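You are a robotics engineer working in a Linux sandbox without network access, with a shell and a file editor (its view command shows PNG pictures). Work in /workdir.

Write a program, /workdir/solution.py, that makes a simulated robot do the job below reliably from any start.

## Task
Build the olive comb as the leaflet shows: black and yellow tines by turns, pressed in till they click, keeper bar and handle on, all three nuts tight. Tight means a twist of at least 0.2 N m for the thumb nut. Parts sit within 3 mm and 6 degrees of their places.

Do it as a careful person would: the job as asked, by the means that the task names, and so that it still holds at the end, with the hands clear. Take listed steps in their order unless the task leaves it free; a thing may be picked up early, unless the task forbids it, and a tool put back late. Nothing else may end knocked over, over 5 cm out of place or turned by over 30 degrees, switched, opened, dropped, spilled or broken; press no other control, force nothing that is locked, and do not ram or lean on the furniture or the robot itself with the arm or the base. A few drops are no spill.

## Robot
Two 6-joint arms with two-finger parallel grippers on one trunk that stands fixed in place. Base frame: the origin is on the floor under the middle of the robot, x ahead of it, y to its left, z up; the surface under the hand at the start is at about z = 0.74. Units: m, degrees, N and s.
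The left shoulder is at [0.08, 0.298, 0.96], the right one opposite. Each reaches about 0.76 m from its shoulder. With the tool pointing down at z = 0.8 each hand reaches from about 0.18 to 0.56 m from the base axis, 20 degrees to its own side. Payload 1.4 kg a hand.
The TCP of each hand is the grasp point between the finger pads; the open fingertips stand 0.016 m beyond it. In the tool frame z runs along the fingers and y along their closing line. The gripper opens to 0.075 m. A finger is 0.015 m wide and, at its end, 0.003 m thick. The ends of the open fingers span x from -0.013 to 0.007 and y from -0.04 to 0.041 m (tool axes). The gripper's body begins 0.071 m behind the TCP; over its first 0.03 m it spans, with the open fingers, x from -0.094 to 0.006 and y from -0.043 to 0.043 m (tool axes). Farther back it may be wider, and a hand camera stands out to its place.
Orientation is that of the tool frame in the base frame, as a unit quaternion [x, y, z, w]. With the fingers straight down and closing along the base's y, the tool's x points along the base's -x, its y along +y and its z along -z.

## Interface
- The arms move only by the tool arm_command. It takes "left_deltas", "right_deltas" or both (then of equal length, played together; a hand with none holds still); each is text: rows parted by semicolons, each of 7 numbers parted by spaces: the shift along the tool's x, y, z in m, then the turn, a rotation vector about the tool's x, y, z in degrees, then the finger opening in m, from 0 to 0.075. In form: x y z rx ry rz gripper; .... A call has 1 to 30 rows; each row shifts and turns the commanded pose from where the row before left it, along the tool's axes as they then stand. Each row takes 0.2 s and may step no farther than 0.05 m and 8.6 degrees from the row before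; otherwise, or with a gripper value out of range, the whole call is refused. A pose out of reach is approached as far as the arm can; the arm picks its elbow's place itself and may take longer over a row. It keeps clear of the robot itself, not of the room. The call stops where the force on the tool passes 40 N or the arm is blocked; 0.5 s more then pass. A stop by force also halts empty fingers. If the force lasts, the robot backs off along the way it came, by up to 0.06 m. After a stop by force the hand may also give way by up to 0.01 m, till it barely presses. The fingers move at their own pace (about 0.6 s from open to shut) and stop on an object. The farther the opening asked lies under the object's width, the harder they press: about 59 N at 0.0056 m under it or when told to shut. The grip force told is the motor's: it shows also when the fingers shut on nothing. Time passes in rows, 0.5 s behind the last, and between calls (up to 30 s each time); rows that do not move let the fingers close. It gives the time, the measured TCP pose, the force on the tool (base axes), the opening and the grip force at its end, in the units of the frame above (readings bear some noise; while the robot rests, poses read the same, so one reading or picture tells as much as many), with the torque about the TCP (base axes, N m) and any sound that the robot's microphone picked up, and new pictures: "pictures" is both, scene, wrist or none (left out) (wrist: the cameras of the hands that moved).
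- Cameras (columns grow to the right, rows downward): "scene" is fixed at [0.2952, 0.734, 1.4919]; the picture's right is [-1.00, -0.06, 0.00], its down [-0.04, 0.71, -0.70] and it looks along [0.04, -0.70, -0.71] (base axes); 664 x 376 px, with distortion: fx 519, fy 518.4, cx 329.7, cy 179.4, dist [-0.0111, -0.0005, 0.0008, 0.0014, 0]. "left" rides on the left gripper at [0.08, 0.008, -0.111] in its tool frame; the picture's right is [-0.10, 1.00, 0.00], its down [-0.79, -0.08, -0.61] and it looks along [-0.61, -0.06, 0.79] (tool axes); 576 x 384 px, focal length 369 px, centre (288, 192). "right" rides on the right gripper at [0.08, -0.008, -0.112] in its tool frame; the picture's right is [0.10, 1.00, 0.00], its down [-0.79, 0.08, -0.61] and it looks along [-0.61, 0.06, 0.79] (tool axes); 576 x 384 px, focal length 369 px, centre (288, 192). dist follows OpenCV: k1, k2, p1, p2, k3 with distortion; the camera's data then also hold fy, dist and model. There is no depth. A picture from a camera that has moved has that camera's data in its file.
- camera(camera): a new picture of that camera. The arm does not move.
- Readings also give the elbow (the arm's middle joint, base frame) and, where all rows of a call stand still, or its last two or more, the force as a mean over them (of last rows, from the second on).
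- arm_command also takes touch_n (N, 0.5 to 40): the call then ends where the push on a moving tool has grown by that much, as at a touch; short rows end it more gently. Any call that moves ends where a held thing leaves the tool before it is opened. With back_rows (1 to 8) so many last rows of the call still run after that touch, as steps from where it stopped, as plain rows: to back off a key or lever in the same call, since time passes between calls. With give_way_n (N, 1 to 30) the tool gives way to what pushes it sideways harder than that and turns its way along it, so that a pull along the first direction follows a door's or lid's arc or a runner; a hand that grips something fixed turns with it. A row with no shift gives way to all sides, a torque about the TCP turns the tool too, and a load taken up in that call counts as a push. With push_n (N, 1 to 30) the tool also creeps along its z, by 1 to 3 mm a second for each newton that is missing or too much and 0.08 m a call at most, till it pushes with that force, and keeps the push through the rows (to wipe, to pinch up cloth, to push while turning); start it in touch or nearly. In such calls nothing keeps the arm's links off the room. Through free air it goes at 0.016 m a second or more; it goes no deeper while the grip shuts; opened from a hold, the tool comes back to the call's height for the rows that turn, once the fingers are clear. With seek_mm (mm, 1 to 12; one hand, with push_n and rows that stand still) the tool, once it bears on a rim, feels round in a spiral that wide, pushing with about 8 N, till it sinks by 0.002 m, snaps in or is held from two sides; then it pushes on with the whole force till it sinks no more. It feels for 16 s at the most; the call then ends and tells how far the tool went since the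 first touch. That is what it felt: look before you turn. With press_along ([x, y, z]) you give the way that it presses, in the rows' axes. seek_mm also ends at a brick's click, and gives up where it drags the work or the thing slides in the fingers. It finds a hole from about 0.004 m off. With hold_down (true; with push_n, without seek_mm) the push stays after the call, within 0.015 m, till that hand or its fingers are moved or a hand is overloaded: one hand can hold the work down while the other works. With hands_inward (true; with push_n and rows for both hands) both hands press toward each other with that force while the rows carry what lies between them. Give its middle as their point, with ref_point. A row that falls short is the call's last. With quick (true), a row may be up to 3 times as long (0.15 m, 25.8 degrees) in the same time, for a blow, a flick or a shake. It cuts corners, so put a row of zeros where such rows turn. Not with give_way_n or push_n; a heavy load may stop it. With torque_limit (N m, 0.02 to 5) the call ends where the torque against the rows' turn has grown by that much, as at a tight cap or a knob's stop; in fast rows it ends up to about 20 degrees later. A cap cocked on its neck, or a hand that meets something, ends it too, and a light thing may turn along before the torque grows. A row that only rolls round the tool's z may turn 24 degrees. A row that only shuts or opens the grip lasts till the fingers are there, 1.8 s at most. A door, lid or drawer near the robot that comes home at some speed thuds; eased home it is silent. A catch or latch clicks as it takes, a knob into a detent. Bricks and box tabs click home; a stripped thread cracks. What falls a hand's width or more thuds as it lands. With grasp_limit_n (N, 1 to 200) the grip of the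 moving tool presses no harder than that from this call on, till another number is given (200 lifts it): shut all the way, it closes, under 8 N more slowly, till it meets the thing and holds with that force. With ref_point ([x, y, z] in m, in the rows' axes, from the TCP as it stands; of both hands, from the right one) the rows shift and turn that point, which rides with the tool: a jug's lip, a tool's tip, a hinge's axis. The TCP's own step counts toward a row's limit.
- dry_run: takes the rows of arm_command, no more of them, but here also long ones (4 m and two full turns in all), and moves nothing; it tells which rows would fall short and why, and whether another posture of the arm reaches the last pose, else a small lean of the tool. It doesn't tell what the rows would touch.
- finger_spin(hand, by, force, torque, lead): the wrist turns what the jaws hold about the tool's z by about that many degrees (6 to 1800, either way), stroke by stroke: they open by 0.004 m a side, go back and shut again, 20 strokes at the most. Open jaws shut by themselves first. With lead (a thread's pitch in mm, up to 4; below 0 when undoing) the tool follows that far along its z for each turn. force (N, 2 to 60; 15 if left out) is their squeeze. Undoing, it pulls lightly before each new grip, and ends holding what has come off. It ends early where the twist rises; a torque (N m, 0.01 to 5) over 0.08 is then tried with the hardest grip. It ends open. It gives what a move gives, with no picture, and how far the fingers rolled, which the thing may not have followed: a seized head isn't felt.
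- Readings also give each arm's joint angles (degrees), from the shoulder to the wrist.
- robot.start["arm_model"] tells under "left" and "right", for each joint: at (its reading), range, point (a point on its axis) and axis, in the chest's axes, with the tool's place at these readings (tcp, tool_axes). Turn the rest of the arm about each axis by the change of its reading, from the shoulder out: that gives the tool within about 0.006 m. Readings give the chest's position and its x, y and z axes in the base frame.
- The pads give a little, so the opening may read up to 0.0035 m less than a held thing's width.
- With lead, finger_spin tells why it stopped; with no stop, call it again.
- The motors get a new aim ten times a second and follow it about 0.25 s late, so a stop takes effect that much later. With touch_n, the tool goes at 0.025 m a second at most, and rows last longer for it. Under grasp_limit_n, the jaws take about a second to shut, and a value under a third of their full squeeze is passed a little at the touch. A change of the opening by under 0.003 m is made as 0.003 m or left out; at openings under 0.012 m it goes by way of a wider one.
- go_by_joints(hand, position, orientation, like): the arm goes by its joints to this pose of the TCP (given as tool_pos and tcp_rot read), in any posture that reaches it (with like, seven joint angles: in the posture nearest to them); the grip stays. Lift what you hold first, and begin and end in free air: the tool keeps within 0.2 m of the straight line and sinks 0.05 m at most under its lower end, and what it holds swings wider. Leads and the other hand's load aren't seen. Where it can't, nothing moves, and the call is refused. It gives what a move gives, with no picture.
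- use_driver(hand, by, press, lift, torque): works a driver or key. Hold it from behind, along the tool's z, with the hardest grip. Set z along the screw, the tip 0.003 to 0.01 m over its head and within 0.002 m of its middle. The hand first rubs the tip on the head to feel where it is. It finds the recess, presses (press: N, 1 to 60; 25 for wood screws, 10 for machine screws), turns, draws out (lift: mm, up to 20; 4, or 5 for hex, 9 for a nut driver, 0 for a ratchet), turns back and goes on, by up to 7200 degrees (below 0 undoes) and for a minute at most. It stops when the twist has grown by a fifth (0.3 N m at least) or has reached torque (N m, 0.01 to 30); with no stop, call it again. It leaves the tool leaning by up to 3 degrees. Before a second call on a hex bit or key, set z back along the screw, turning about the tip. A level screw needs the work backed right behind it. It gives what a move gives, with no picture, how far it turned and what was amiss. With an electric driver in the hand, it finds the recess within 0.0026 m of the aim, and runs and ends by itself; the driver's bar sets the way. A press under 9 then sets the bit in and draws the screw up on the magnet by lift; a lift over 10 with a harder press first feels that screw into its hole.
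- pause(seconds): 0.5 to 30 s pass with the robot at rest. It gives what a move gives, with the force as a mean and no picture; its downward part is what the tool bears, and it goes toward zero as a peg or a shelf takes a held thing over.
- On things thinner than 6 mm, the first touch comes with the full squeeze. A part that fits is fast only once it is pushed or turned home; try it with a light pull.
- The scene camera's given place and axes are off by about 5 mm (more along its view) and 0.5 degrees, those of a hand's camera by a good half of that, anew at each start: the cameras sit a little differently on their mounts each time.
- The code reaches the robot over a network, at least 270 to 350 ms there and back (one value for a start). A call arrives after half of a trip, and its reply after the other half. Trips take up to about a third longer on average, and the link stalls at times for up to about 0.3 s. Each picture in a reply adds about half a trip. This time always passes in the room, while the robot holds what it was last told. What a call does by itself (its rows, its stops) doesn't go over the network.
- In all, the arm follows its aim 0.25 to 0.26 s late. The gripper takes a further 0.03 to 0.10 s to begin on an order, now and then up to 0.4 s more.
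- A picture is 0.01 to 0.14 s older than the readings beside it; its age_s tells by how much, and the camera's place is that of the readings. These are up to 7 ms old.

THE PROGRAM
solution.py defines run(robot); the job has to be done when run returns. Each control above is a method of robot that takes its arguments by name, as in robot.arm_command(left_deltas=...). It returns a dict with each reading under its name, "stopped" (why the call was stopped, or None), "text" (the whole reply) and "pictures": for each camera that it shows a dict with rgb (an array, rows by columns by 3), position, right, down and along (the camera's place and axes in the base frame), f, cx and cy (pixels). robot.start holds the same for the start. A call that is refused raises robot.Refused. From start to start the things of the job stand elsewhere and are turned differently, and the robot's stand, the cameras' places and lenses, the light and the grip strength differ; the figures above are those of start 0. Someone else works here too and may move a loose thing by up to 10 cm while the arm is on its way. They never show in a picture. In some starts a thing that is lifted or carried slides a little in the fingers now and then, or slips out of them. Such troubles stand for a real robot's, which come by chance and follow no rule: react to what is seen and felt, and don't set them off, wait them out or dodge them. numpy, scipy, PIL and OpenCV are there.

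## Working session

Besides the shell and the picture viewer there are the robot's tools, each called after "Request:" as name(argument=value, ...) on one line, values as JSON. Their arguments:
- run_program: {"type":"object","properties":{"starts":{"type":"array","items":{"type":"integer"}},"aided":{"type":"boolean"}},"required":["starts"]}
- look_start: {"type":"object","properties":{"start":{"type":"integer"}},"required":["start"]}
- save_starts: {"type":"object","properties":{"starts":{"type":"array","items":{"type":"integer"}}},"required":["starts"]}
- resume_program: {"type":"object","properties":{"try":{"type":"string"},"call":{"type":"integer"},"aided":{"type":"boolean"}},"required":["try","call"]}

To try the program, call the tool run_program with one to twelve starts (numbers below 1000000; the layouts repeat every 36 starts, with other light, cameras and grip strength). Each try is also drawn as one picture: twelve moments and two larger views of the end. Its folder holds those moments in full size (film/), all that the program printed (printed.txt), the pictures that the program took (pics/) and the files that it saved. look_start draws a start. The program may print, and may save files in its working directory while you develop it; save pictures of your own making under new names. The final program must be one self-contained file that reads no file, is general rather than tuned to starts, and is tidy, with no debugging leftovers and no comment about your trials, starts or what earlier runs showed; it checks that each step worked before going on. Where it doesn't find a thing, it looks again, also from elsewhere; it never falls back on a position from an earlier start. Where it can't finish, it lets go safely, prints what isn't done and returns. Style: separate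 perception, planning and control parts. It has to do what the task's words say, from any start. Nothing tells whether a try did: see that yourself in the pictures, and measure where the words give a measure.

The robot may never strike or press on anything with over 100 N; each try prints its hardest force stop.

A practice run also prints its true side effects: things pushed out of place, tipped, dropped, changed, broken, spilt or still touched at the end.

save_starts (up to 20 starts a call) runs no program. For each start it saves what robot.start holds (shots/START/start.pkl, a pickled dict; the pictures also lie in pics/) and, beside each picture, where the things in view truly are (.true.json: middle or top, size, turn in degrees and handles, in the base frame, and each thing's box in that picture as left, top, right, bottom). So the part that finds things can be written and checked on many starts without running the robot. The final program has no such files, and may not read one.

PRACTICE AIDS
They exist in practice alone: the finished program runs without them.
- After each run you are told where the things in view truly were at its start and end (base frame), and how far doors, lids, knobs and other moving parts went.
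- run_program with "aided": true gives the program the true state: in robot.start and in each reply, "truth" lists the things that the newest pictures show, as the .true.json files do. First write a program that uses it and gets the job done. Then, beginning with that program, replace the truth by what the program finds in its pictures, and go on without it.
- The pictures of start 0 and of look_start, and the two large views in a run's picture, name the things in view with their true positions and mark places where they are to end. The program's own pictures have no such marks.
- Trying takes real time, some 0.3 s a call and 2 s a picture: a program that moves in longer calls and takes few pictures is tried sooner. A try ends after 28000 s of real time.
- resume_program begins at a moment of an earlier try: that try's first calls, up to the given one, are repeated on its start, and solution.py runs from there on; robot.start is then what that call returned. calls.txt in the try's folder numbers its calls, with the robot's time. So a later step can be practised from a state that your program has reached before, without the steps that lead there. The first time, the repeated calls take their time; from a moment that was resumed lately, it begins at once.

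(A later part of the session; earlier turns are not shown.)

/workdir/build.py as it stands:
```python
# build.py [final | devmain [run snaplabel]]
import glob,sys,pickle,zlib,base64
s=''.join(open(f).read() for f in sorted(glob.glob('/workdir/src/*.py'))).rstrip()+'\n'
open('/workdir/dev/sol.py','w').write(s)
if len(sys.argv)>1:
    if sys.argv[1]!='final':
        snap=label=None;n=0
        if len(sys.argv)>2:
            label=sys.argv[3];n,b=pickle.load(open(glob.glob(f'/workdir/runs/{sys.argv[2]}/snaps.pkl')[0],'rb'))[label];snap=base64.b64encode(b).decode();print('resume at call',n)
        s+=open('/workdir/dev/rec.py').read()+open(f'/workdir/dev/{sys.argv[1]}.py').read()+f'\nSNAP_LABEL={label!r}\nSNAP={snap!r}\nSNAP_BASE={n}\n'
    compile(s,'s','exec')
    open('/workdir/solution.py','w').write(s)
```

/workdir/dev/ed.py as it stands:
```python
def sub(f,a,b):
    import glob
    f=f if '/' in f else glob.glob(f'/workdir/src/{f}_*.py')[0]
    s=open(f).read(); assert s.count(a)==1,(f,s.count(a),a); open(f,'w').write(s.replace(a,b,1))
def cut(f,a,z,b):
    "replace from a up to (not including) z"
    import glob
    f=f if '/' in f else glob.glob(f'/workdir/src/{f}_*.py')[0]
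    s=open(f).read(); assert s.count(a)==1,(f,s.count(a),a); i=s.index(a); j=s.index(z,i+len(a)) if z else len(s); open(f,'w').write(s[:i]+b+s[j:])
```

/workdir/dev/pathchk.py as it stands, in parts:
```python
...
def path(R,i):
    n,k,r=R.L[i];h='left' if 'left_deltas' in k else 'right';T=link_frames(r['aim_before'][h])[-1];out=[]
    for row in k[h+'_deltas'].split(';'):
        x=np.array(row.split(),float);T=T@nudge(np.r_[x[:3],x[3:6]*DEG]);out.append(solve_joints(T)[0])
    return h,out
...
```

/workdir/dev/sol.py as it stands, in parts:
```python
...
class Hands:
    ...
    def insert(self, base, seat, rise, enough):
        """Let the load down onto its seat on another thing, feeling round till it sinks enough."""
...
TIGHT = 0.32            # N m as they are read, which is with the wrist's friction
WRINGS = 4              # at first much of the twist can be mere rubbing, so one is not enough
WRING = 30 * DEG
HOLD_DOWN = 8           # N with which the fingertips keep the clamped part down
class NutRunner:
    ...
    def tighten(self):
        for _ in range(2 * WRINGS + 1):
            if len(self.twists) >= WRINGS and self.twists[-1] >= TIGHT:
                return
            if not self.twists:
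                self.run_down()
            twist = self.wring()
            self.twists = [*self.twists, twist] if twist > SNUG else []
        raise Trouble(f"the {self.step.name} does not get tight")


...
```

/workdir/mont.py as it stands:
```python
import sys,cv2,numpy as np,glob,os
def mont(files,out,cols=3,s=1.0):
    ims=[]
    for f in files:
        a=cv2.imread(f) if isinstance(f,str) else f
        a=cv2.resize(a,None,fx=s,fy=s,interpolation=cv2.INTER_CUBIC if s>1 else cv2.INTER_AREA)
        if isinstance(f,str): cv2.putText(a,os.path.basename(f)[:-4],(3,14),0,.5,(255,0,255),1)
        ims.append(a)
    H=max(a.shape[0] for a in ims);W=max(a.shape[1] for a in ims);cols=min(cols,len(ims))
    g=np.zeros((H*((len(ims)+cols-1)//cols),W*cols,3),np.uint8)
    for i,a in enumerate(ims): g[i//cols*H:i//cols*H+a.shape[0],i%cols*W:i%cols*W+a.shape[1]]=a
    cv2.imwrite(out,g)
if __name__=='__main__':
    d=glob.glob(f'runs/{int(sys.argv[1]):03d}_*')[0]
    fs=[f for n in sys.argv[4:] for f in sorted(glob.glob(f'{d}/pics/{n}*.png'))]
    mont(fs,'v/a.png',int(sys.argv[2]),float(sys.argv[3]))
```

```bash
cd /workdir && export OMP_NUM_THREADS=1 && python3 - <<'EOF'
import sys; sys.path.insert(0,'dev')
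from ed import *
sub('g','''WRINGS = 4              # at first much of the twist can be mere rubbing, so one is not enough
''','')
sub('g','''        for _ in range(2 * WRINGS + 1):
            if len(self.twists) >= WRINGS and''','''        for _ in range(self.step.wrings + 5):
            if len(self.twists) >= self.step.wrings and''')
EOF
python3 build.py x4; cat dev/fake2.py | head -70; cat dev/t_plan.py
```

```text
# kinematic dry test with perception stubbed out
import sys,pickle,numpy as np,os,time
sys.path.insert(0,'/workdir');sys.path.insert(0,'/workdir/dev')
import t_plan
import solution as S
from scipy.spatial.transform import Rotation as R
i=int(sys.argv[1]);w0=t_plan.mk(i);os.chdir('/tmp')
class F:
    class Refused(Exception): pass
    def __init__(s,i):
        s.start=pickle.load(open(f'/workdir/shots/{i}/start.pkl','rb'));s.r=dict(s.start);s.T={h:S.pose(R.from_quat(s.r[h+'_tcp_rot']).as_matrix(),s.r[h+'_tool_pos']) for h in S.SIDES};s.n=0
    def arm_command(s,**k):
        s.r['stopped']=None;s.r['text']='snap';s.r['left_ft_torque']=s.r['right_ft_torque']=[0,0,.4]
        for h in S.SIDES:
            if h+'_deltas' in k:
                rows=np.array([[float(x) for x in r.split()] for r in k[h+'_deltas'].split(';')]);m=3 if k.get('quick') else 1
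                assert np.linalg.norm(rows[:,:3],axis=1).max()<.05*m and np.linalg.norm(rows[:,3:6],axis=1).max()<8.6*m and len(rows)<=30
                if 'torque_limit' in k and s.n>=19: rows=rows[:1]
                for r in rows: s.T[h]=s.T[h]@S.nudge(np.r_[r[:3],r[3:6]*S.DEG])
                q=S.solve_joints(S.inverse(S.ARM_BASE[h])@s.T[h])[0];g=rows[-1,6]
                if g>0: s.r[h+'_finger_gap']=g;s.g=g
                else: s.r[h+'_finger_gap']=s.g-.016 if abs(s.g-.036)>1e-4 else .0265
                s.r.update({h+'_tool_pos':s.T[h][:3,3],h+'_tcp_rot':R.from_matrix(s.T[h][:3,:3]).as_quat(),h+'_joint angles':np.insert(q/S.DEG*S.READING_SIGNS[h]+S.READING_ZEROS,2,0)})
                s.r['time']+=.2*len(rows)+.9
        if 'torque_limit' in k:
            s.n+=1
            if s.n>=20: s.r['stopped']='torque'
        if abs(getattr(s,'g',0)-.043)<1e-4: s.n=0
        return {**s.r,'pictures':{}}
    def camera(s,camera): s.r['time']+=.5;return {'text':'','pictures':{camera:s.start['pictures'][camera]}}
def survey(self,s):
    for n in w0.things(): self.world.put(n,w0.place[n],parent=w0.parent[n])
    self.world.table=w0.table
S.Lookout.survey=survey;S.track=lambda *a:True;S.recognise=lambda *a:True;S.height_over_seat=lambda *a:0.0
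S.run(F(i))
import sys,pickle,time,os;sys.path.insert(0,'/workdir');sys.path.insert(0,'/workdir/dev');os.chdir('/workdir')
from sol import *
import sol as S,tab
from mont import mont
np.set_printoptions(precision=2,suppress=True,linewidth=200)
LEAF=pickle.load(open('dev/leaf.pkl','rb'))
def tp(t):
    T=on_table(*t['centre'][:2],t['yaw']*DEG)
    return T@shift(y=.035) if t['name']=='comb head' else T
def mk(i):
    d=pickle.load(open(f'shots/{i}/start.pkl','rb'));w=World(d['pictures']['scene']);T=tab.truth(i)
    for h in SIDES: w.read_arm(h,solve_joints(inverse(ARM_BASE[h])@parking(h))[0],.075)
    g=lambda n:[tp(t) for t in T if t['name']==n]
    w.put('head',g('comb head')[0]);w.put('bar',g('keeper bar')[0]);w.put('handle',g('comb handle')[0]);w.put('leaflet',LEAF[i])
    L=g('long tine');w.put('rack',on_table(*np.mean([t[:2,3] for t in L],0),yaw_of(L[0]))@shift(y=-.024))
    for c in (BLACK,YELLOW):
        for n,s in zip([n for n in TINES if TINES[n]==c],RACK_SLOTS[c]): w.put(n,s,parent='rack')
    N=g('thumb nut');rng=np.random.default_rng(i)
    v=View('scene',d['pictures']['scene']);v.classify(w.eye('scene'));w.put('nut 1',np.eye(4))
    N+=[c for c in candidates(w,[v],'nut 1',WORK_AREA) if all(length(c[:2,3]-n[:2,3])>.03 for n in N)]
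    for n,p in zip(NUTS,N): w.put(n,p)
    if os.environ.get('ERR'):
        r=np.random.default_rng(i+int(os.environ['ERR']))
        for h in SIDES: w.errors[h][[0,1,9,10,11]]=r.normal(size=5)*[.008,.008,3*DEG,2*DEG,2*DEG]
    for n in NUTS[len(N):]:
        while True:
            p=shift(*rng.uniform(-.08,.02,1),*rng.uniform(-.12,.1,1))@N[0]
            if gaps(w,w.things(),p,footprint(n))>.03: w.put(n,p);break
    P=obstacles(w)[:-1,:2];w.table=(P.min(0)-[0,.11],P.max(0)+[0,.11])
    return w
def draw(ws,lab):
    a=np.full((300,400,3),255,np.uint8);px=lambda p:np.c_[200-(p[:,1]+.05)*330,300-(p[:,0]-.02)*330].astype(np.int32)
    cv2.rectangle(a,*map(tuple,px(np.array(ws[0].table))),(200,200,200),1)
    for k,w in enumerate(ws):
        for n in w.things():
            col={'head':(0,100,255),'bar':(120,120,120),'handle':(30,80,140),'rack':(100,200,220),'leaflet':(255,200,200)}.get(n,(0,160,0) if n in NUTS else (0,0,0))
            for s in SHAPES[n].solids:
                h=cv2.convexHull(px(apply(w.pose(n),s.corners)))
                cv2.fillConvexPoly(a,h,col) if k==1 else cv2.polylines(a,[h],True,col if k==0 else (255,0,255) if n=='head' else col)
    for h in SIDES: cv2.circle(a,tuple(px(ARM_BASE[h][None,:3,3])[0]),4,(0,0,0),-1)
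    cv2.putText(a,str(lab),(3,22),0,.7,(0,0,255),2);return a
if __name__=='__main__':
  ims=[]
  for i in eval(sys.argv[1]):
    w=mk(i);t0=time.time();steps=leaflet_steps(w);ws=[w.fork()];s=f'{i:2d}'
    try:
      served=0
      for k,st in enumerate(steps):
        if served<=0:
            for n in w.loose_parts():
              for res in (AMPLE,SCANT,SCANT):
                if not can_take(w,n,res):
                    P=plan_slide(w,n,res)
                    if P: w.put(n,P[3]@w.pose(n));s+=f' [SLIDE {n} {res} {P[2]} {P[3][:2,3]}]'
                    elif res==SCANT and (m:=plan_clearing(w,n)): w.put(*m);s+=f' [CLEAR {m[0]}]'
            moves,served=plan_arrangement(w,steps[k:]);s+=f' <{served}>'
            for n,p in moves:
                g=plan_grip(w,n,p);sp=w.joints_for(SIDES[g[0]],w.pose(n)@GRIPS[n].tools[g[1],g[2]])[1];s+=' !%d'%(sp/MM) if sp<.026 else '';w.put(n,p);s+=' [H%s%d %.2f,%.2f,%d]'%('LR'[g[0]],g[1],p[0,3],p[1,3],yaw_of(p)/DEG) if n=='head' else ' [%s]'%n[0]
            ws.append(w.fork())
        g=plan_grip(w,st.name,w.pose('head')@st.seat,st.rise)
        sp=min(w.joints_for(SIDES[g[0]],w.pose(st.name)@GRIPS[st.name].tools[g[1],g[2]])[1],1)
        c=costs_at(w,st.name,w.pose('head')@st.seat,LEAVING,st.rise)[g[0],g[1]];sp2=w.joints_for(SIDES[g[0]],w.pose('head')@st.seat@GRIPS[st.name].tools[g[1],c.argmin()])[1]
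        if min(sp,sp2)<.026: s+=' !%s:%d/%d'%(st.name[0],sp/MM,sp2/MM)
        lean=lambda T:round(np.arccos(-T[2,2])/DEG)
        if k>11 and k!=14: s+=' %s%s%d'%(st.name[0],'LR'[g[0]],lean(GRIPS[st.name].tools[g[1],0]))
        if st.name in NUTS:
            h,T,sp,po=plan_stroke(w,st);s+='/%s%d%s%s'%(h[0],lean(T),'' if sp>2 else ':%d'%round(sp/DEG),'' if po is None else '+%d'%lean(po))
        w.put(st.name,st.seat,parent='head');served-=1
    except Trouble as e: s+=' FAIL '+str(e)
    print(s,'%.0fs'%(time.time()-t0),flush=True);ims.append(draw(ws,i))
  mont(ims,sys.argv[2] if len(sys.argv)>2 else 'v/a.png',5,.9)
```

```bash
cd /workdir && export OMP_NUM_THREADS=1 && sed -i 's/k!=14/k!=15/' dev/t_plan.py && (python3 dev/t_plan.py "range(0,18)" v/a.png > /tmp/p1.txt 2>&1 & python3 dev/t_plan.py "range(18,36)" v/b.png > /tmp/p2.txt 2>&1; wait); cat /tmp/p1.txt /tmp/p2.txt | cut -c1-260
```

```text
 0 <17> [n] [n] [HL1 0.42,0.01,-109] nR0/r10:60+0 nL0/l0:90+10 nR0/r10:60+0 nR0/r0:90+30 17s
 1 <17> [HR1 0.39,0.02,-59] nR30/r0:90+10 nR30/l10:60+0 nR0/r0:90+10 nR0/l0:90+30 16s
 2 <17> [h] [HR66 0.39,0.01,-59] nR30/r0:90+10 nR20/l10:60+0 nR0/r0:90+10 nR20/l0:90+30 16s
 3 <17> [h] [HR42 0.39,0.01,-59] nR30/r0:90+10 nR20/l10:60+0 nR0/r0:90+10 nR0/l0:90+30 14s
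 4 <17> [b] [h] [n] [HR2 0.43,0.01,-59] nR0/r10:90+10 nR20/l10:60+0 nR0/r10:90+10 nR30/l0:90+40 16s
 5 <17> [n] [HL65 0.42,0.04,-90] nR0/r10:90+10 nL30/l10:90+10 nR0/r10:90+10 nR0/r0:60+30 16s
 6 <15> [n] [HR47 0.44,-0.03,110] nR20/l10:60+0 nR0/r0:90+10 nL0/l10:60+0 <2> [h] [n] [HR10 0.54,-0.17,-10] nR0/r10:90+40 25s
 7 <17> [b] [h] [HL3 0.42,0.00,-59] nR0/r10:90+10 nR20/l10:60+0 nR0/r10:90+10 nR0/l0:90+40 14s
 8 <15> [b] [h] [n] [n] [HL5 0.46,-0.06,-100] nR0/r10:90+10 nL0/l0:60+10 nR0/r10:90+10 <2> [h] [n] [HL4 0.50,-0.06,-100] nR0/r0:60+30 27s
 9 <15> [b] [n] [n] !24 [HL64 0.43,0.03,100] nL0/l10:90+10 nR0/r0:60+10 nL0/l10:90+10 <2> !23 [HL9 0.51,0.05,-50] nR30/r30+40 24s
10 <15> [b] [n] [HL4 0.46,-0.06,-100] nR0/r10:90+10 nR30/l0:60+10 nR0/r10:90+10 <2> [h] [HR4 0.52,-0.06,-30] nR0/r0:60+40 24s
11 <17> [b] [HR1 0.39,0.02,-59] nR0/r0:90+10 nR20/l10:60+0 nR0/r0:90+10 nR20/l0:90+30 18s
12 <17> [n] [HR61 0.52,-0.16,119] [HR66 0.44,-0.00,-59] nR0/r10:90+10 nR30/l10:60+10 nR0/r10:90+10 nR20/r30+40 18s
13 <17> [n] [HR2 0.45,0.00,-100] nR0/r0:60+10 nL0/l0:90+10 nR0/r0:60+10 nR20/r0:60+30 18s
14 <15> !11 [n] [n] [HR4 0.55,-0.16,0] [HR9 0.46,-0.20,110] nR0/l30:90+0 nR0/r0+20 nR0/l30:90+0 <2> [h] [HR9 0.54,-0.22,-19] nR30/r0:90+40 32s
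15 [SLIDE nut 1 0.026000000000000002 0.075 [-0.06 -0.01]] <17> [b] [n] !8 [HL18 0.39,0.02,-59] nR20/r0:90+10 nL0/l10:60+0 nR0/r0:90+10 nR0/l0:90+30 17s
16 <17> [HR26 0.39,0.01,-59] nR0/r0:90+10 nR20/l10:60+0 nR0/r0:90+10 nR20/l0:90+30 22s
17 <17> [h] [HL2 0.40,-0.07,-109] nR0/r0:60+10 nR30/l0:90+10 nR0/r0:60+10 nR0/r0:90+30 15s
18 [CLEAR nut 1] [SLIDE handle 0.004 0 [-0.05 -0.04]] <15> [b] [n] [n] !5 [HL13 0.55,-0.01,40] [HR54 0.48,-0.12,-80] nR0/r0:90+10 nR30/l30:90+0 nR0/r0:90+10 <2> [h] [HR4 0.52,-0.14,-40] nR0/r0:60+40 29s
19 <17> [h] [HL2 0.40,-0.04,-109] nR0/r0:60+10 nR30/l0:90+10 nR0/r0:60+10 nR0/r0:90+30 16s
20 <17> [h] [n] [HR5 0.46,-0.01,-80] nR20/r0:90+10 nL0/l0:60+10 nR0/r0:90+10 nR0/l0:60+30 16s
21 <17> [n] [HL4 0.47,-0.00,-100] nR20/r10:90+10 nL0/l0:90+10 nR0/r10:90+10 nR10/r0:60+30 14s
22 <17> [h] [HR5 0.44,-0.00,-80] nR20/r0:90+10 nR30/l0:60+10 nR0/r0:90+10 nR20/l0:60+30 15s
23 <15> [b] [n] [HR62 0.43,-0.09,100] nR0/l10:60+0 nR30/r10+10 nL0/l10:60+0 <2> [h] [n] [HR9 0.53,-0.23,-19] nR0/r0:90+40 25s
24 [SLIDE handle 0.026000000000000002 0 [-0.04 -0.01]] [SLIDE nut 3 0.026000000000000002 0.075 [-0.05  0.04]] <15> [n] [HR47 0.43,-0.04,110] nR30/l10:60+0 nR0/r0:90+10 nL0/l10:60+0 <2> [h] [n] [HR10 0.53,-0.14,0] nR10/r10:90+40 27s
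25 <17> [HL1 0.40,-0.03,-109] nR0/r0:60+10 nR30/l0:90+10 nR0/r0:60+10 nR20/r0:90+30 14s
26 <17> [b] [h] [n] [n] [HL3 0.44,-0.03,-69] nR0/r0:90+10 nR20/l10:60+0 nR0/r0:90+10 nR20/l10:90+30 15s
27 <17> [b] [n] [HL1 0.43,0.06,-100] nR0/r0:60+0 nL0/l0:90+10 nR0/r0:60+0 nR10/r10:60+30 17s
28 <17> [b] [n] [HR3 0.41,0.00,-59] nR0/r0:90+10 nR20/l10:60+0 nR0/r0:90+10 nR30/l0:90+30 15s
29 <17> [b] [h] [n] [HL3 0.39,0.03,-59] nR30/r0:90+10 nL0/l10:60+0 nR0/r0:90+10 nR20/l0:90+30 19s
30 <17> [h] [n] [n] [HR5 0.45,-0.02,-59] nR30/r10:90+10 nR20/l10:60+10 nR0/r10:90+10 nR0/r30+40 16s
31 [SLIDE handle 0.026000000000000002 0 [-0.03 -0.03]] <17> [b] [n] [n] !12 [HL10 0.52,0.37,0] [HL2 0.47,-0.05,-100] nR30/r10:90+10 nL0/l0:60+10 nR0/r10:90+10 nR0/r0:60+30 16s
32 <15> [n] [n] !23 [HR14 0.67,-0.44,-59] [HR30 0.43,-0.06,100] nR20/l0:60+0 nR0/r0:90+10 nL0/l0:60+0 <2> !20 [HR9 0.53,-0.30,-30] nR30/r0:90+48 29s
33 [SLIDE nut 2 0.026000000000000002 0.075 [-0.04 -0.01]] <17> [b] [h] [n] !10 [HL20 0.45,-0.01,-80] nR0/r0:90+10 nR30/l0:60+10 nR0/r0:90+10 nR0/l0:60+30 19s
34 [SLIDE nut 2 0.026000000000000002 0.075 [-0.06 -0.02]] <17> [b] [h] [n] [n] !8 [HL65 0.40,-0.00,-59] nR0/r0:90+10 nR30/l10:60+0 nR0/r0:90+10 nR0/l0:90+30 17s
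35 <17> [b] [h] [n] [HL1 0.42,0.01,-69] nR0/r0:90+10 nR30/l10:60+0 nR0/r0:90+10 nR0/l0:90+30 18s
```

Request:
run_program(starts=[360,363,364,366,367,370,371,372,373,376,377,379], aided=true)

```text
start 360: the program ran to its end; ended at 3155 s after 1251 calls; force stops 0; side effects: none; picture: runs/038_start360/film.png
truly, at the start (base frame, m): comb head middle [0.46, 0.048, 0.767], turned -94.0 degrees; keeper bar middle [0.285, -0.254, 0.746], turned -79.0 degrees; comb handle middle [0.419, -0.246, 0.753], turned -25.0 degrees; long tine middle [0.336, 0.356, 0.794], turned -93.0 degrees; long tine middle [0.334, 0.32, 0.794], turned -93.0 degrees; long tine middle [0.332, 0.284, 0.794], turned -93.0 degrees; long tine middle [0.33, 0.248, 0.794], turned -93.0 degrees; long tine middle [0.329, 0.212, 0.794], turned -93.0 degrees; long tine middle [0.327, 0.176, 0.794], turned -93.0 degrees; short tine middle [0.287, 0.341, 0.783], turned -93.0 degrees; short tine middle [0.285, 0.305, 0.783], turned -93.0 degrees; short tine middle [0.283, 0.269, 0.783], turned -93.0 degrees; short tine middle [0.282, 0.233, 0.783], turned -93.0 degrees; short tine middle [0.28, 0.197, 0.783], turned -93.0 degrees; thumb nut middle [0.624, -0.1, 0.748], turned 83.0 degrees; thumb nut middle [0.466, -0.409, 0.748], turned -91.0 degrees
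truly, at the end (base frame, m): comb head middle [0.351, -0.029, 0.767], turned -130.0 degrees; keeper bar middle [0.377, -0.051, 0.774], turned -130.0 degrees; comb handle middle [0.279, 0.033, 0.753], turned -130.0 degrees; long tine middle [0.364, -0.066, 0.803], turned -85.0 degrees; long tine middle [0.39, -0.036, 0.803], turned -85.0 degrees; long tine middle [0.416, -0.005, 0.803], turned -86.0 degrees; long tine middle [0.442, 0.026, 0.803], turned -10.0 degrees; thumb nut middle [0.469, 0.059, 0.789], turned -55.0 degrees; tine board middle [0.306, 0.266, 0.748], turned -92.0 degrees
GAVE UP the right arm was stopped on its way

start 363: the program ran to its end; ended at 2320 s after 920 calls; force stops 0; side effects: none; picture: runs/038_start363/film.png
truly, at the start (base frame, m): comb head middle [0.61, 0.001, 0.767], turned -88.0 degrees; keeper bar middle [0.339, -0.242, 0.746], turned 105.0 degrees; comb handle middle [0.443, -0.07, 0.753], turned -9.0 degrees; long tine middle [0.508, 0.284, 0.794], turned -107.0 degrees; long tine middle [0.498, 0.25, 0.794], turned -107.0 degrees; long tine middle [0.488, 0.215, 0.794], turned -107.0 degrees; long tine middle [0.478, 0.181, 0.794], turned -107.0 degrees; long tine middle [0.467, 0.146, 0.794], turned -107.0 degrees; long tine middle [0.457, 0.112, 0.794], turned -107.0 degrees; short tine middle [0.457, 0.281, 0.783], turned -107.0 degrees; short tine middle [0.447, 0.246, 0.783], turned -107.0 degrees; short tine middle [0.437, 0.212, 0.783], turned -107.0 degrees; short tine middle [0.426, 0.177, 0.783], turned -107.0 degrees; short tine middle [0.416, 0.142, 0.783], turned -107.0 degrees; thumb nut middle [0.643, -0.249, 0.748], turned -2.0 degrees; thumb nut middle [0.562,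 -0.317, 0.748], turned 100.0 degrees
truly, at the end (base frame, m): comb head middle [0.367, -0.082, 0.767], turned -73.0 degrees; keeper bar middle [0.4, -0.072, 0.774], turned -73.0 degrees; comb handle middle [0.276, -0.108, 0.753], turned -74.0 degrees; long tine middle [0.429, -0.168, 0.803], turned -178.0 degrees; long tine middle [0.417, -0.13, 0.803], turned -179.0 degrees; long tine middle [0.406, -0.091, 0.803], turned -180.0 degrees; long tine middle [0.394, -0.053, 0.803], turned -179.0 degrees; long tine middle [0.383, -0.015, 0.803], turned -179.0 degrees; long tine middle [0.371, 0.024, 0.803], turned -58.0 degrees; short tine middle [0.423, -0.149, 0.792], turned -163.0 degrees; short tine middle [0.411, -0.11, 0.792], turned -163.0 degrees; short tine middle [0.4, -0.072, 0.792], turned -148.0 degrees; short tine middle [0.388, -0.034, 0.792], turned -148.0 degrees; short tine middle [0.377, 0.005, 0.792], turned -148.0 degrees; thumb nut middle [0.441, -0.209, 0.789], turned -80.0 degrees; thumb nut middle [0.359, 0.065, 0.789], turned 99.0 degrees
done

start 364: the program ran to its end; ended at 2562 s after 1029 calls; force stops 0; side effects: none; picture: runs/038_start364/film.png
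truly, at the start (base frame, m): comb head middle [0.552, -0.102, 0.767], turned -92.0 degrees; keeper bar middle [0.364, -0.175, 0.746], turned -99.0 degrees; comb handle middle [0.445, -0.182, 0.753], turned -7.0 degrees; long tine middle [0.434, 0.312, 0.794], turned -67.0 degrees; long tine middle [0.449, 0.278, 0.794], turned -67.0 degrees; long tine middle [0.463, 0.245, 0.794], turned -67.0 degrees; long tine middle [0.477, 0.212, 0.794], turned -67.0 degrees; long tine middle [0.491, 0.179, 0.794], turned -67.0 degrees; long tine middle [0.505, 0.146, 0.794], turned -67.0 degrees; short tine middle [0.397, 0.276, 0.783], turned -67.0 degrees; short tine middle [0.412, 0.243, 0.783], turned -67.0 degrees; short tine middle [0.426, 0.21, 0.783], turned -67.0 degrees; short tine middle [0.44, 0.177, 0.783], turned -67.0 degrees; short tine middle [0.454, 0.144, 0.783], turned -67.0 degrees; thumb nut middle [0.67, -0.32, 0.748], turned -145.0 degrees; thumb nut middle [0.551, -0.398, 0.748], turned -82.0 degrees
truly, at the end (base frame, m): comb head middle [0.391, -0.006, 0.767], turned -61.0 degrees; keeper bar middle [0.42, 0.011, 0.774], turned 119.0 degrees; comb handle middle [0.307, -0.054, 0.753], turned -60.0 degrees; long tine middle [0.469, -0.078, 0.803], turned -137.0 degrees; long tine middle [0.45, -0.043, 0.803], turned -151.0 degrees; long tine middle [0.43, -0.007, 0.803], turned -152.0 degrees; long tine middle [0.411, 0.028, 0.803], turned -151.0 degrees; long tine middle [0.392, 0.063, 0.803], turned -151.0 degrees; long tine middle [0.373, 0.098, 0.803], turned -151.0 degrees; short tine middle [0.459, -0.06, 0.792], turned -106.0 degrees; short tine middle [0.44, -0.025, 0.792], turned -137.0 degrees; short tine middle [0.421, 0.01,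 0.792], turned -61.0 degrees; short tine middle [0.402, 0.045, 0.792], turned -46.0 degrees; short tine middle [0.382, 0.08, 0.792], turned -48.0 degrees; thumb nut middle [0.489, -0.115, 0.789], turned 67.0 degrees; thumb nut middle [0.352, 0.136, 0.789], turned -66.0 degrees
done

start 366: the program ran to its end; ended at 2625 s after 1099 calls; force stops 0; side effects: none; picture: runs/038_start366/film.png
truly, at the start (base frame, m): comb head middle [0.597, 0.018, 0.767], turned -175.0 degrees; keeper bar middle [0.396, -0.283, 0.746], turned -90.0 degrees; comb handle middle [0.508, -0.283, 0.753], turned -135.0 degrees; long tine middle [0.526, 0.341, 0.794], turned -112.0 degrees; long tine middle [0.513, 0.307, 0.794], turned -112.0 degrees; long tine middle [0.499, 0.274, 0.794], turned -112.0 degrees; long tine middle [0.486, 0.24, 0.794], turned -112.0 degrees; long tine middle [0.473, 0.207, 0.794], turned -112.0 degrees; long tine middle [0.46, 0.173, 0.794], turned -112.0 degrees; short tine middle [0.475, 0.342, 0.783], turned -112.0 degrees; short tine middle [0.461, 0.308, 0.783], turned -112.0 degrees; short tine middle [0.448, 0.275, 0.783], turned -112.0 degrees; short tine middle [0.435, 0.241, 0.783], turned -112.0 degrees; short tine middle [0.422, 0.208, 0.783], turned -112.0 degrees; thumb nut middle [0.55, -0.078, 0.748], turned 99.0 degrees; thumb nut middle [0.732, -0.316, 0.748], turned 3.0 degrees
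truly, at the end (base frame, m): comb head middle [0.461, -0.003, 0.767], turned -107.0 degrees; keeper bar middle [0.493, -0.013, 0.774], turned -107.0 degrees; comb handle middle [0.369, 0.023, 0.753], turned -105.0 degrees; long tine middle [0.464, -0.108, 0.803], turned 102.0 degrees; long tine middle [0.476, -0.07, 0.803], turned -33.0 degrees; long tine middle [0.488, -0.032, 0.803], turned -32.0 degrees; long tine middle [0.499, 0.007, 0.803], turned -32.0 degrees; long tine middle [0.511, 0.045, 0.803], turned -34.0 degrees; long tine middle [0.523, 0.083, 0.803], turned -3.0 degrees; thumb nut middle [0.451, -0.149, 0.789], turned 77.0 degrees; thumb nut middle [0.535, 0.124, 0.789], turned 36.0 degrees; thumb nut middle [0.434, 0.006, 0.767], turned -58.0 degrees; tine board middle [0.469, 0.266, 0.748], turned -112.0 degrees
done

start 367: the program ran to its end; ended at 2781 s after 1141 calls; force stops 0; side effects: none; picture: runs/038_start367/film.png
truly, at the start (base frame, m): comb head middle [0.599, 0.145, 0.767], turned -101.0 degrees; keeper bar middle [0.341, -0.208, 0.746], turned 88.0 degrees; comb handle middle [0.483, -0.06, 0.753], turned 179.0 degrees; long tine middle [0.467, 0.301, 0.794], turned -89.0 degrees; long tine middle [0.468, 0.265, 0.794], turned -89.0 degrees; long tine middle [0.468, 0.229, 0.794], turned -89.0 degrees; long tine middle [0.469, 0.193, 0.794], turned -89.0 degrees; long tine middle [0.47, 0.157, 0.794], turned -89.0 degrees; long tine middle [0.471, 0.121, 0.794], turned -89.0 degrees; short tine middle [0.419, 0.282, 0.783], turned -89.0 degrees; short tine middle [0.42, 0.246, 0.783], turned -89.0 degrees; short tine middle [0.421, 0.21, 0.783], turned -89.0 degrees; short tine middle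 [0.422, 0.174, 0.783], turned -89.0 degrees; short tine middle [0.422, 0.138, 0.783], turned -89.0 degrees; thumb nut middle [0.477, -0.218, 0.748], turned 50.0 degrees; thumb nut middle [0.551, -0.291, 0.748], turned 102.0 degrees
truly, at the end (base frame, m): comb head middle [0.403, -0.175, 0.767], turned -101.0 degrees; keeper bar middle [0.436, -0.181, 0.774], turned 79.0 degrees; comb handle middle [0.309, -0.157, 0.753], turned -101.0 degrees; long tine middle [0.418, -0.279, 0.803], turned -101.0 degrees; long tine middle [0.425, -0.24, 0.803], turned -100.0 degrees; long tine middle [0.432, -0.201, 0.803], turned 169.0 degrees; long tine middle [0.44, -0.161, 0.803], turned 170.0 degrees; long tine middle [0.447, -0.122, 0.803], turned 170.0 degrees; long tine middle [0.455, -0.083, 0.803], turned 19.0 degrees; short tine middle [0.421, -0.26, 0.792], turned -115.0 degrees; short tine middle [0.429, -0.22, 0.792], turned -116.0 degrees; short tine middle [0.436, -0.181, 0.792], turned -116.0 degrees; short tine middle [0.444, -0.142, 0.792], turned -116.0 degrees; short tine middle [0.451, -0.102, 0.792], turned -116.0 degrees; thumb nut middle [0.409, -0.321, 0.789], turned -148.0 degrees; thumb nut middle [0.463, -0.04, 0.789], turned 66.0 degrees
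done

start 370: the program ran to its end; ended at 2805 s after 1134 calls; force stops 0; side effects: none; picture: runs/038_start370/film.png
truly, at the start (base frame, m): comb head middle [0.624, 0.123, 0.767], turned -85.0 degrees; keeper bar middle [0.39, -0.121, 0.746], turned -91.0 degrees; comb handle middle [0.495, -0.217, 0.753], turned 145.0 degrees; long tine middle [0.466, 0.33, 0.794], turned -89.0 degrees; long tine middle [0.467, 0.294, 0.794], turned -89.0 degrees; long tine middle [0.468, 0.258, 0.794], turned -89.0 degrees; long tine middle [0.468, 0.222, 0.794], turned -89.0 degrees; long tine middle [0.469, 0.186, 0.794], turned -89.0 degrees; long tine middle [0.469, 0.15, 0.794], turned -89.0 degrees; short tine middle [0.419, 0.311, 0.783], turned -89.0 degrees; short tine middle [0.419, 0.275, 0.783], turned -89.0 degrees; short tine middle [0.42, 0.239, 0.783], turned -89.0 degrees; short tine middle [0.42, 0.204, 0.783], turned -89.0 degrees; short tine middle [0.421, 0.168, 0.783], turned -89.0 degrees; thumb nut middle [0.645, -0.153, 0.748], turned 80.0 degrees; thumb nut middle [0.407, -0.35, 0.748], turned 7.0 degrees
truly, at the end (base frame, m): comb head middle [0.489, -0.104, 0.767], turned -37.0 degrees; keeper bar middle [0.509, -0.077, 0.774], turned -37.0 degrees; comb handle middle [0.432, -0.182, 0.753], turned -36.0 degrees; long tine middle [0.589, -0.138, 0.803], turned -38.0 degrees; long tine middle [0.557, -0.113, 0.803], turned -52.0 degrees; long tine middle [0.525, -0.089, 0.803], turned -127.0 degrees; long tine middle [0.493, -0.065, 0.803], turned -127.0 degrees; long tine middle [0.462, -0.041, 0.803], turned -127.0 degrees; long tine middle [0.43, -0.016, 0.803], turned 83.0 degrees; short tine middle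 [0.573, -0.126, 0.792], turned -53.0 degrees; short tine middle [0.541, -0.101, 0.792], turned -52.0 degrees; short tine middle [0.509, -0.077, 0.792], turned -53.0 degrees; short tine middle [0.477, -0.053, 0.792], turned -53.0 degrees; short tine middle [0.446, -0.028, 0.792], turned -52.0 degrees; thumb nut middle [0.623, -0.164, 0.789], turned 6.0 degrees; thumb nut middle [0.396, 0.01, 0.789], turned 20.0 degrees
done

start 371: the program ran to its end; ended at 2651 s after 1052 calls; force stops 0; side effects: none; picture: runs/038_start371/film.png
truly, at the start (base frame, m): comb head middle [0.423, -0.053, 0.767], turned -100.0 degrees; keeper bar middle [0.239, -0.279, 0.746], turned -103.0 degrees; comb handle middle [0.339, -0.355, 0.753], turned 169.0 degrees; long tine middle [0.497, 0.35, 0.794], turned -119.0 degrees; long tine middle [0.48, 0.318, 0.794], turned -119.0 degrees; long tine middle [0.462, 0.287, 0.794], turned -119.0 degrees; long tine middle [0.444, 0.255, 0.794], turned -119.0 degrees; long tine middle [0.427, 0.224, 0.794], turned -119.0 degrees; long tine middle [0.409, 0.193, 0.794], turned -119.0 degrees; short tine middle [0.447, 0.357, 0.783], turned -119.0 degrees; short tine middle [0.429, 0.326, 0.783], turned -119.0 degrees; short tine middle [0.411, 0.295, 0.783], turned -119.0 degrees; short tine middle [0.394, 0.263, 0.783], turned -119.0 degrees; short tine middle [0.376, 0.232, 0.783], turned -119.0 degrees; thumb nut middle [0.514, -0.32, 0.748], turned 20.0 degrees; thumb nut middle [0.536, -0.395, 0.748], turned 138.0 degrees
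truly, at the end (base frame, m): comb head middle [0.402, -0.056, 0.767], turned -89.0 degrees; keeper bar middle [0.436, -0.054, 0.774], turned -88.0 degrees; comb handle middle [0.307, -0.057, 0.753], turned -90.0 degrees; long tine middle [0.438, -0.155, 0.803], turned 168.0 degrees; long tine middle [0.437, -0.115, 0.803], turned 120.0 degrees; long tine middle [0.436, -0.075, 0.803], turned 165.0 degrees; long tine middle [0.435, -0.035, 0.803], turned 167.0 degrees; long tine middle [0.434, 0.005, 0.803], turned 167.0 degrees; long tine middle [0.433, 0.045, 0.803], turned 167.0 degrees; short tine middle [0.438, -0.135, 0.792], turned 151.0 degrees; short tine middle [0.437, -0.095, 0.792], turned -179.0 degrees; short tine middle [0.436, -0.055, 0.792], turned -178.0 degrees; short tine middle [0.435, -0.015, 0.792], turned -179.0 degrees; short tine middle [0.434, 0.025, 0.792], turned -162.0 degrees; thumb nut middle [0.439, -0.198, 0.789], turned -176.0 degrees; thumb nut middle [0.432, 0.088, 0.789], turned 107.0 degrees
done

start 372: the program ran to its end; ended at 2662 s after 1050 calls; force stops 0; side effects: none; picture: runs/038_start372/film.png
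truly, at the start (base frame, m): comb head middle [0.659, -0.1, 0.767], turned 78.0 degrees; keeper bar middle [0.414, -0.281, 0.746], turned -83.0 degrees; comb handle middle [0.488, -0.362, 0.753], turned 3.0 degrees; long tine middle [0.417, 0.265, 0.794], turned -61.0 degrees; long tine middle [0.435, 0.233, 0.794], turned -61.0 degrees; long tine middle [0.452, 0.202, 0.794], turned -61.0 degrees; long tine middle [0.47, 0.17, 0.794], turned -61.0 degrees; long tine middle [0.487, 0.139, 0.794], turned -61.0 degrees; long tine middle [0.505, 0.108, 0.794], turned -61.0 degrees; short tine middle [0.384, 0.225, 0.783], turned -61.0 degrees; short tine middle [0.402, 0.194, 0.783], turned -61.0 degrees; short tine middle [0.419, 0.163, 0.783], turned -61.0 degrees; short tine middle [0.437, 0.131, 0.783], turned -61.0 degrees; short tine middle [0.454, 0.1, 0.783], turned -61.0 degrees; thumb nut middle [0.656, -0.309, 0.748], turned -57.0 degrees; thumb nut middle [0.538, -0.388, 0.748], turned 157.0 degrees
truly, at the end (base frame, m): comb head middle [0.429, -0.164, 0.767], turned -118.0 degrees; keeper bar middle [0.459, -0.179, 0.774], turned -118.0 degrees; comb handle middle [0.345, -0.118, 0.753], turned -119.0 degrees; long tine middle [0.431, -0.233, 0.803], turned 153.0 degrees; long tine middle [0.45, -0.197, 0.803], turned 153.0 degrees; long tine middle [0.468, -0.162, 0.803], turned 153.0 degrees; long tine middle [0.487, -0.127, 0.803], turned 153.0 degrees; long tine middle [0.505, -0.091, 0.803], turned -132.0 degrees; short tine middle [0.422, -0.251, 0.792], turned -149.0 degrees; short tine middle [0.44, -0.215, 0.792], turned -118.0 degrees; short tine middle [0.459, -0.18, 0.792], turned -117.0 degrees; short tine middle [0.478, -0.144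, 0.792], turned -102.0 degrees; short tine middle [0.496, -0.109, 0.792], turned -102.0 degrees; thumb nut middle [0.393, -0.306, 0.789], turned 125.0 degrees; thumb nut middle [0.404, -0.151, 0.767], turned 100.0 degrees; thumb nut middle [0.525, -0.053, 0.789], turned 74.0 degrees
done

start 373: the program ran to its end; ended at 1345 s after 513 calls; force stops 0; side effects: none; picture: runs/038_start373/film.png
truly, at the start (base frame, m): comb head middle [0.547, -0.166, 0.767], turned -86.0 degrees; keeper bar middle [0.306, -0.369, 0.746], turned -74.0 degrees; comb handle middle [0.39, -0.338, 0.753], turned 0.0 degrees; long tine middle [0.425, 0.308, 0.794], turned -101.0 degrees; long tine middle [0.418, 0.273, 0.794], turned -101.0 degrees; long tine middle [0.411, 0.237, 0.794], turned -101.0 degrees; long tine middle [0.404, 0.202, 0.794], turned -101.0 degrees; long tine middle [0.398, 0.167, 0.794], turned -101.0 degrees; long tine middle [0.391, 0.131, 0.794], turned -101.0 degrees; short tine middle [0.374, 0.299, 0.783], turned -101.0 degrees; short tine middle [0.367, 0.264, 0.783], turned -101.0 degrees; short tine middle [0.361, 0.229, 0.783], turned -101.0 degrees; short tine middle [0.354, 0.193, 0.783], turned -101.0 degrees; short tine middle [0.347, 0.158, 0.783], turned -101.0 degrees; thumb nut middle [0.45, -0.396, 0.748], turned 12.0 degrees; thumb nut middle [0.446, -0.303, 0.748], turned 14.0 degrees
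truly, at the end (base frame, m): comb head middle [0.44, 0.052, 0.767], turned -97.0 degrees; keeper bar middle [0.474, 0.047, 0.774], turned 83.0 degrees; comb handle middle [0.39, -0.338, 0.753], turned 0.0 degrees; long tine middle [0.461, -0.052, 0.803], turned -112.0 degrees; long tine middle [0.466, -0.012, 0.803], turned 176.0 degrees; long tine middle [0.471, 0.027, 0.803], turned 158.0 degrees; long tine middle [0.477, 0.067, 0.803], turned 158.0 degrees; long tine middle [0.482, 0.107, 0.803], turned 158.0 degrees; long tine middle [0.487, 0.146, 0.803], turned 23.0 degrees; short tine middle [0.464, -0.032, 0.792], turned -127.0 degrees; short tine middle [0.469, 0.008, 0.792], turned -127.0 degrees; short tine middle [0.474, 0.047, 0.792], turned -112.0 degrees; short tine middle [0.479, 0.087, 0.792], turned -113.0 degrees; short tine middle [0.484, 0.127, 0.792], turned -113.0 degrees; thumb nut middle [0.45, -0.396, 0.748], turned 12.0 degrees; thumb nut middle [0.456, -0.095, 0.789], turned 76.0 degrees
GAVE UP the nut 2 cannot be brought to its place

start 376: the program ran to its end; ended at 2511 s after 986 calls; force stops 0; side effects: none; picture: runs/038_start376/film.png
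truly, at the start (base frame, m): comb head middle [0.546, -0.036, 0.767], turned 83.0 degrees; keeper bar middle [0.341, -0.186, 0.746], turned -68.0 degrees; comb handle middle [0.44, -0.288, 0.753], turned 0.0 degrees; long tine middle [0.42, 0.362, 0.794], turned -68.0 degrees; long tine middle [0.433, 0.328, 0.794], turned -68.0 degrees; long tine middle [0.447, 0.295, 0.794], turned -68.0 degrees; long tine middle [0.46, 0.262, 0.794], turned -68.0 degrees; long tine middle [0.473, 0.228, 0.794], turned -68.0 degrees; long tine middle [0.487, 0.195, 0.794], turned -68.0 degrees; short tine middle [0.382, 0.327, 0.783], turned -68.0 degrees; short tine middle [0.395, 0.294, 0.783], turned -68.0 degrees; short tine middle [0.409, 0.26, 0.783], turned -68.0 degrees; short tine middle [0.422, 0.227, 0.783], turned -68.0 degrees; short tine middle [0.436, 0.194, 0.783], turned -68.0 degrees; thumb nut middle [0.52, -0.308, 0.748], turned -169.0 degrees; thumb nut middle [0.517, -0.428, 0.748], turned 120.0 degrees
truly, at the end (base frame, m): comb head middle [0.38, -0.025, 0.767], turned -76.0 degrees; keeper bar middle [0.413, -0.017, 0.774], turned -76.0 degrees; comb handle middle [0.286, -0.05, 0.753], turned -75.0 degrees; long tine middle [0.437, -0.114, 0.803], turned -135.0 degrees; long tine middle [0.427, -0.075, 0.803], turned -31.0 degrees; long tine middle [0.417, -0.037, 0.803], turned -31.0 degrees; long tine middle [0.408, 0.002, 0.803], turned -31.0 degrees; long tine middle [0.398, 0.041, 0.803], turned -14.0 degrees; long tine middle [0.388, 0.08, 0.803], turned 45.0 degrees; short tine middle [0.432, -0.095, 0.792], turned -76.0 degrees; short tine middle [0.422, -0.056, 0.792], turned -91.0 degrees; short tine middle [0.413, -0.017, 0.792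], turned -91.0 degrees; short tine middle [0.403, 0.022, 0.792], turned -91.0 degrees; short tine middle [0.393, 0.06, 0.792], turned -1.0 degrees; thumb nut middle [0.447, -0.156, 0.789], turned -13.0 degrees; thumb nut middle [0.378, 0.122, 0.789], turned 114.0 degrees
done

start 377: the program ran to its end; ended at 1184 s after 367 calls; force stops 0; side effects: none; picture: runs/038_start377/film.png
truly, at the start (base frame, m): comb head middle [0.536, 0.082, 0.767], turned -93.0 degrees; keeper bar middle [0.273, -0.256, 0.746], turned -90.0 degrees; comb handle middle [0.397, -0.169, 0.753], turned -21.0 degrees; long tine middle [0.367, 0.3, 0.794], turned -70.0 degrees; long tine middle [0.379, 0.266, 0.794], turned -70.0 degrees; long tine middle [0.392, 0.232, 0.794], turned -70.0 degrees; long tine middle [0.404, 0.199, 0.794], turned -70.0 degrees; long tine middle [0.416, 0.165, 0.794], turned -70.0 degrees; long tine middle [0.429, 0.131, 0.794], turned -70.0 degrees; short tine middle [0.328, 0.267, 0.783], turned -70.0 degrees; short tine middle [0.34, 0.233, 0.783], turned -70.0 degrees; short tine middle [0.353, 0.199, 0.783], turned -70.0 degrees; short tine middle [0.365, 0.165, 0.783], turned -70.0 degrees; short tine middle [0.378, 0.131, 0.783], turned -70.0 degrees; thumb nut middle [0.53, -0.214, 0.748], turned -75.0 degrees; thumb nut middle [0.435, -0.346, 0.748], turned -69.0 degrees
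truly, at the end (base frame, m): comb head middle [0.462, -0.005, 0.767], turned -101.0 degrees; keeper bar middle [0.495, -0.011, 0.774], turned -101.0 degrees; comb handle middle [0.397, -0.169, 0.753], turned -21.0 degrees; long tine middle [0.477, -0.109, 0.803], turned -86.0 degrees; long tine middle [0.484, -0.07, 0.803], turned -101.0 degrees; long tine middle [0.491, -0.031, 0.803], turned -100.0 degrees; long tine middle [0.499, 0.009, 0.803], turned -101.0 degrees; long tine middle [0.506, 0.048, 0.803], turned -100.0 degrees; long tine middle [0.513, 0.087, 0.803], turned -41.0 degrees; short tine middle [0.48, -0.09, 0.792], turned -116.0 degrees; short tine middle [0.488, -0.05, 0.792], turned -102.0 degrees; short tine middle [0.495, -0.011, 0.792], turned -115.0 degrees; short tine middle [0.502, 0.028, 0.792], turned -41.0 degrees; short tine middle [0.51, 0.068, 0.792], turned -40.0 degrees; thumb nut middle [0.53, -0.214, 0.748], turned -75.0 degrees; thumb nut middle [0.435, -0.346, 0.748], turned -69.0 degrees
GAVE UP the nut 2 cannot be brought to its place

start 379: the program ran to its end; ended at 2593 s after 991 calls; force stops 0; side effects: none; picture: runs/038_start379/film.png
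truly, at the start (base frame, m): comb head middle [0.543, 0.193, 0.767], turned -95.0 degrees; keeper bar middle [0.294, -0.205, 0.746], turned -86.0 degrees; comb handle middle [0.528, -0.152, 0.753], turned -5.0 degrees; long tine middle [0.318, 0.358, 0.794], turned -73.0 degrees; long tine middle [0.328, 0.323, 0.794], turned -73.0 degrees; long tine middle [0.338, 0.289, 0.794], turned -73.0 degrees; long tine middle [0.348, 0.254, 0.794], turned -73.0 degrees; long tine middle [0.359, 0.22, 0.794], turned -73.0 degrees; long tine middle [0.369, 0.185, 0.794], turned -73.0 degrees; short tine middle [0.277, 0.327, 0.783], turned -73.0 degrees; short tine middle [0.287, 0.292, 0.783], turned -73.0 degrees; short tine middle [0.297, 0.258, 0.783], turned -73.0 degrees; short tine middle [0.307, 0.223, 0.783], turned -73.0 degrees; short tine middle [0.318, 0.189, 0.783], turned -73.0 degrees; thumb nut middle [0.519, -0.327, 0.748], turned -169.0 degrees; thumb nut middle [0.404, -0.229, 0.748], turned -115.0 degrees
truly, at the end (base frame, m): comb head middle [0.338, 0.053, 0.767], turned -132.0 degrees; keeper bar middle [0.364, 0.029, 0.774], turned -132.0 degrees; comb handle middle [0.267, 0.116, 0.753], turned -131.0 degrees; long tine middle [0.296, -0.044, 0.803], turned 108.0 degrees; long tine middle [0.323, -0.015, 0.803], turned 108.0 degrees; long tine middle [0.35, 0.015, 0.803], turned -73.0 degrees; long tine middle [0.377, 0.045, 0.803], turned -87.0 degrees; long tine middle [0.404, 0.074, 0.803], turned -162.0 degrees; long tine middle [0.431, 0.104, 0.803], turned -12.0 degrees; short tine middle [0.337, 0.0, 0.792], turned -72.0 degrees; short tine middle [0.364, 0.03, 0.792], turned -72.0 degrees; short tine middle [0.39, 0.06, 0.792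], turned -147.0 degrees; short tine middle [0.417, 0.089, 0.792], turned -147.0 degrees; thumb nut middle [0.459, 0.136, 0.789], turned -112.0 degrees; thumb nut middle [0.317, 0.072, 0.767], turned -4.0 degrees; tine board middle [0.318, 0.264, 0.748], turned -73.0 degrees
GAVE UP the right arm was stopped on its way
```

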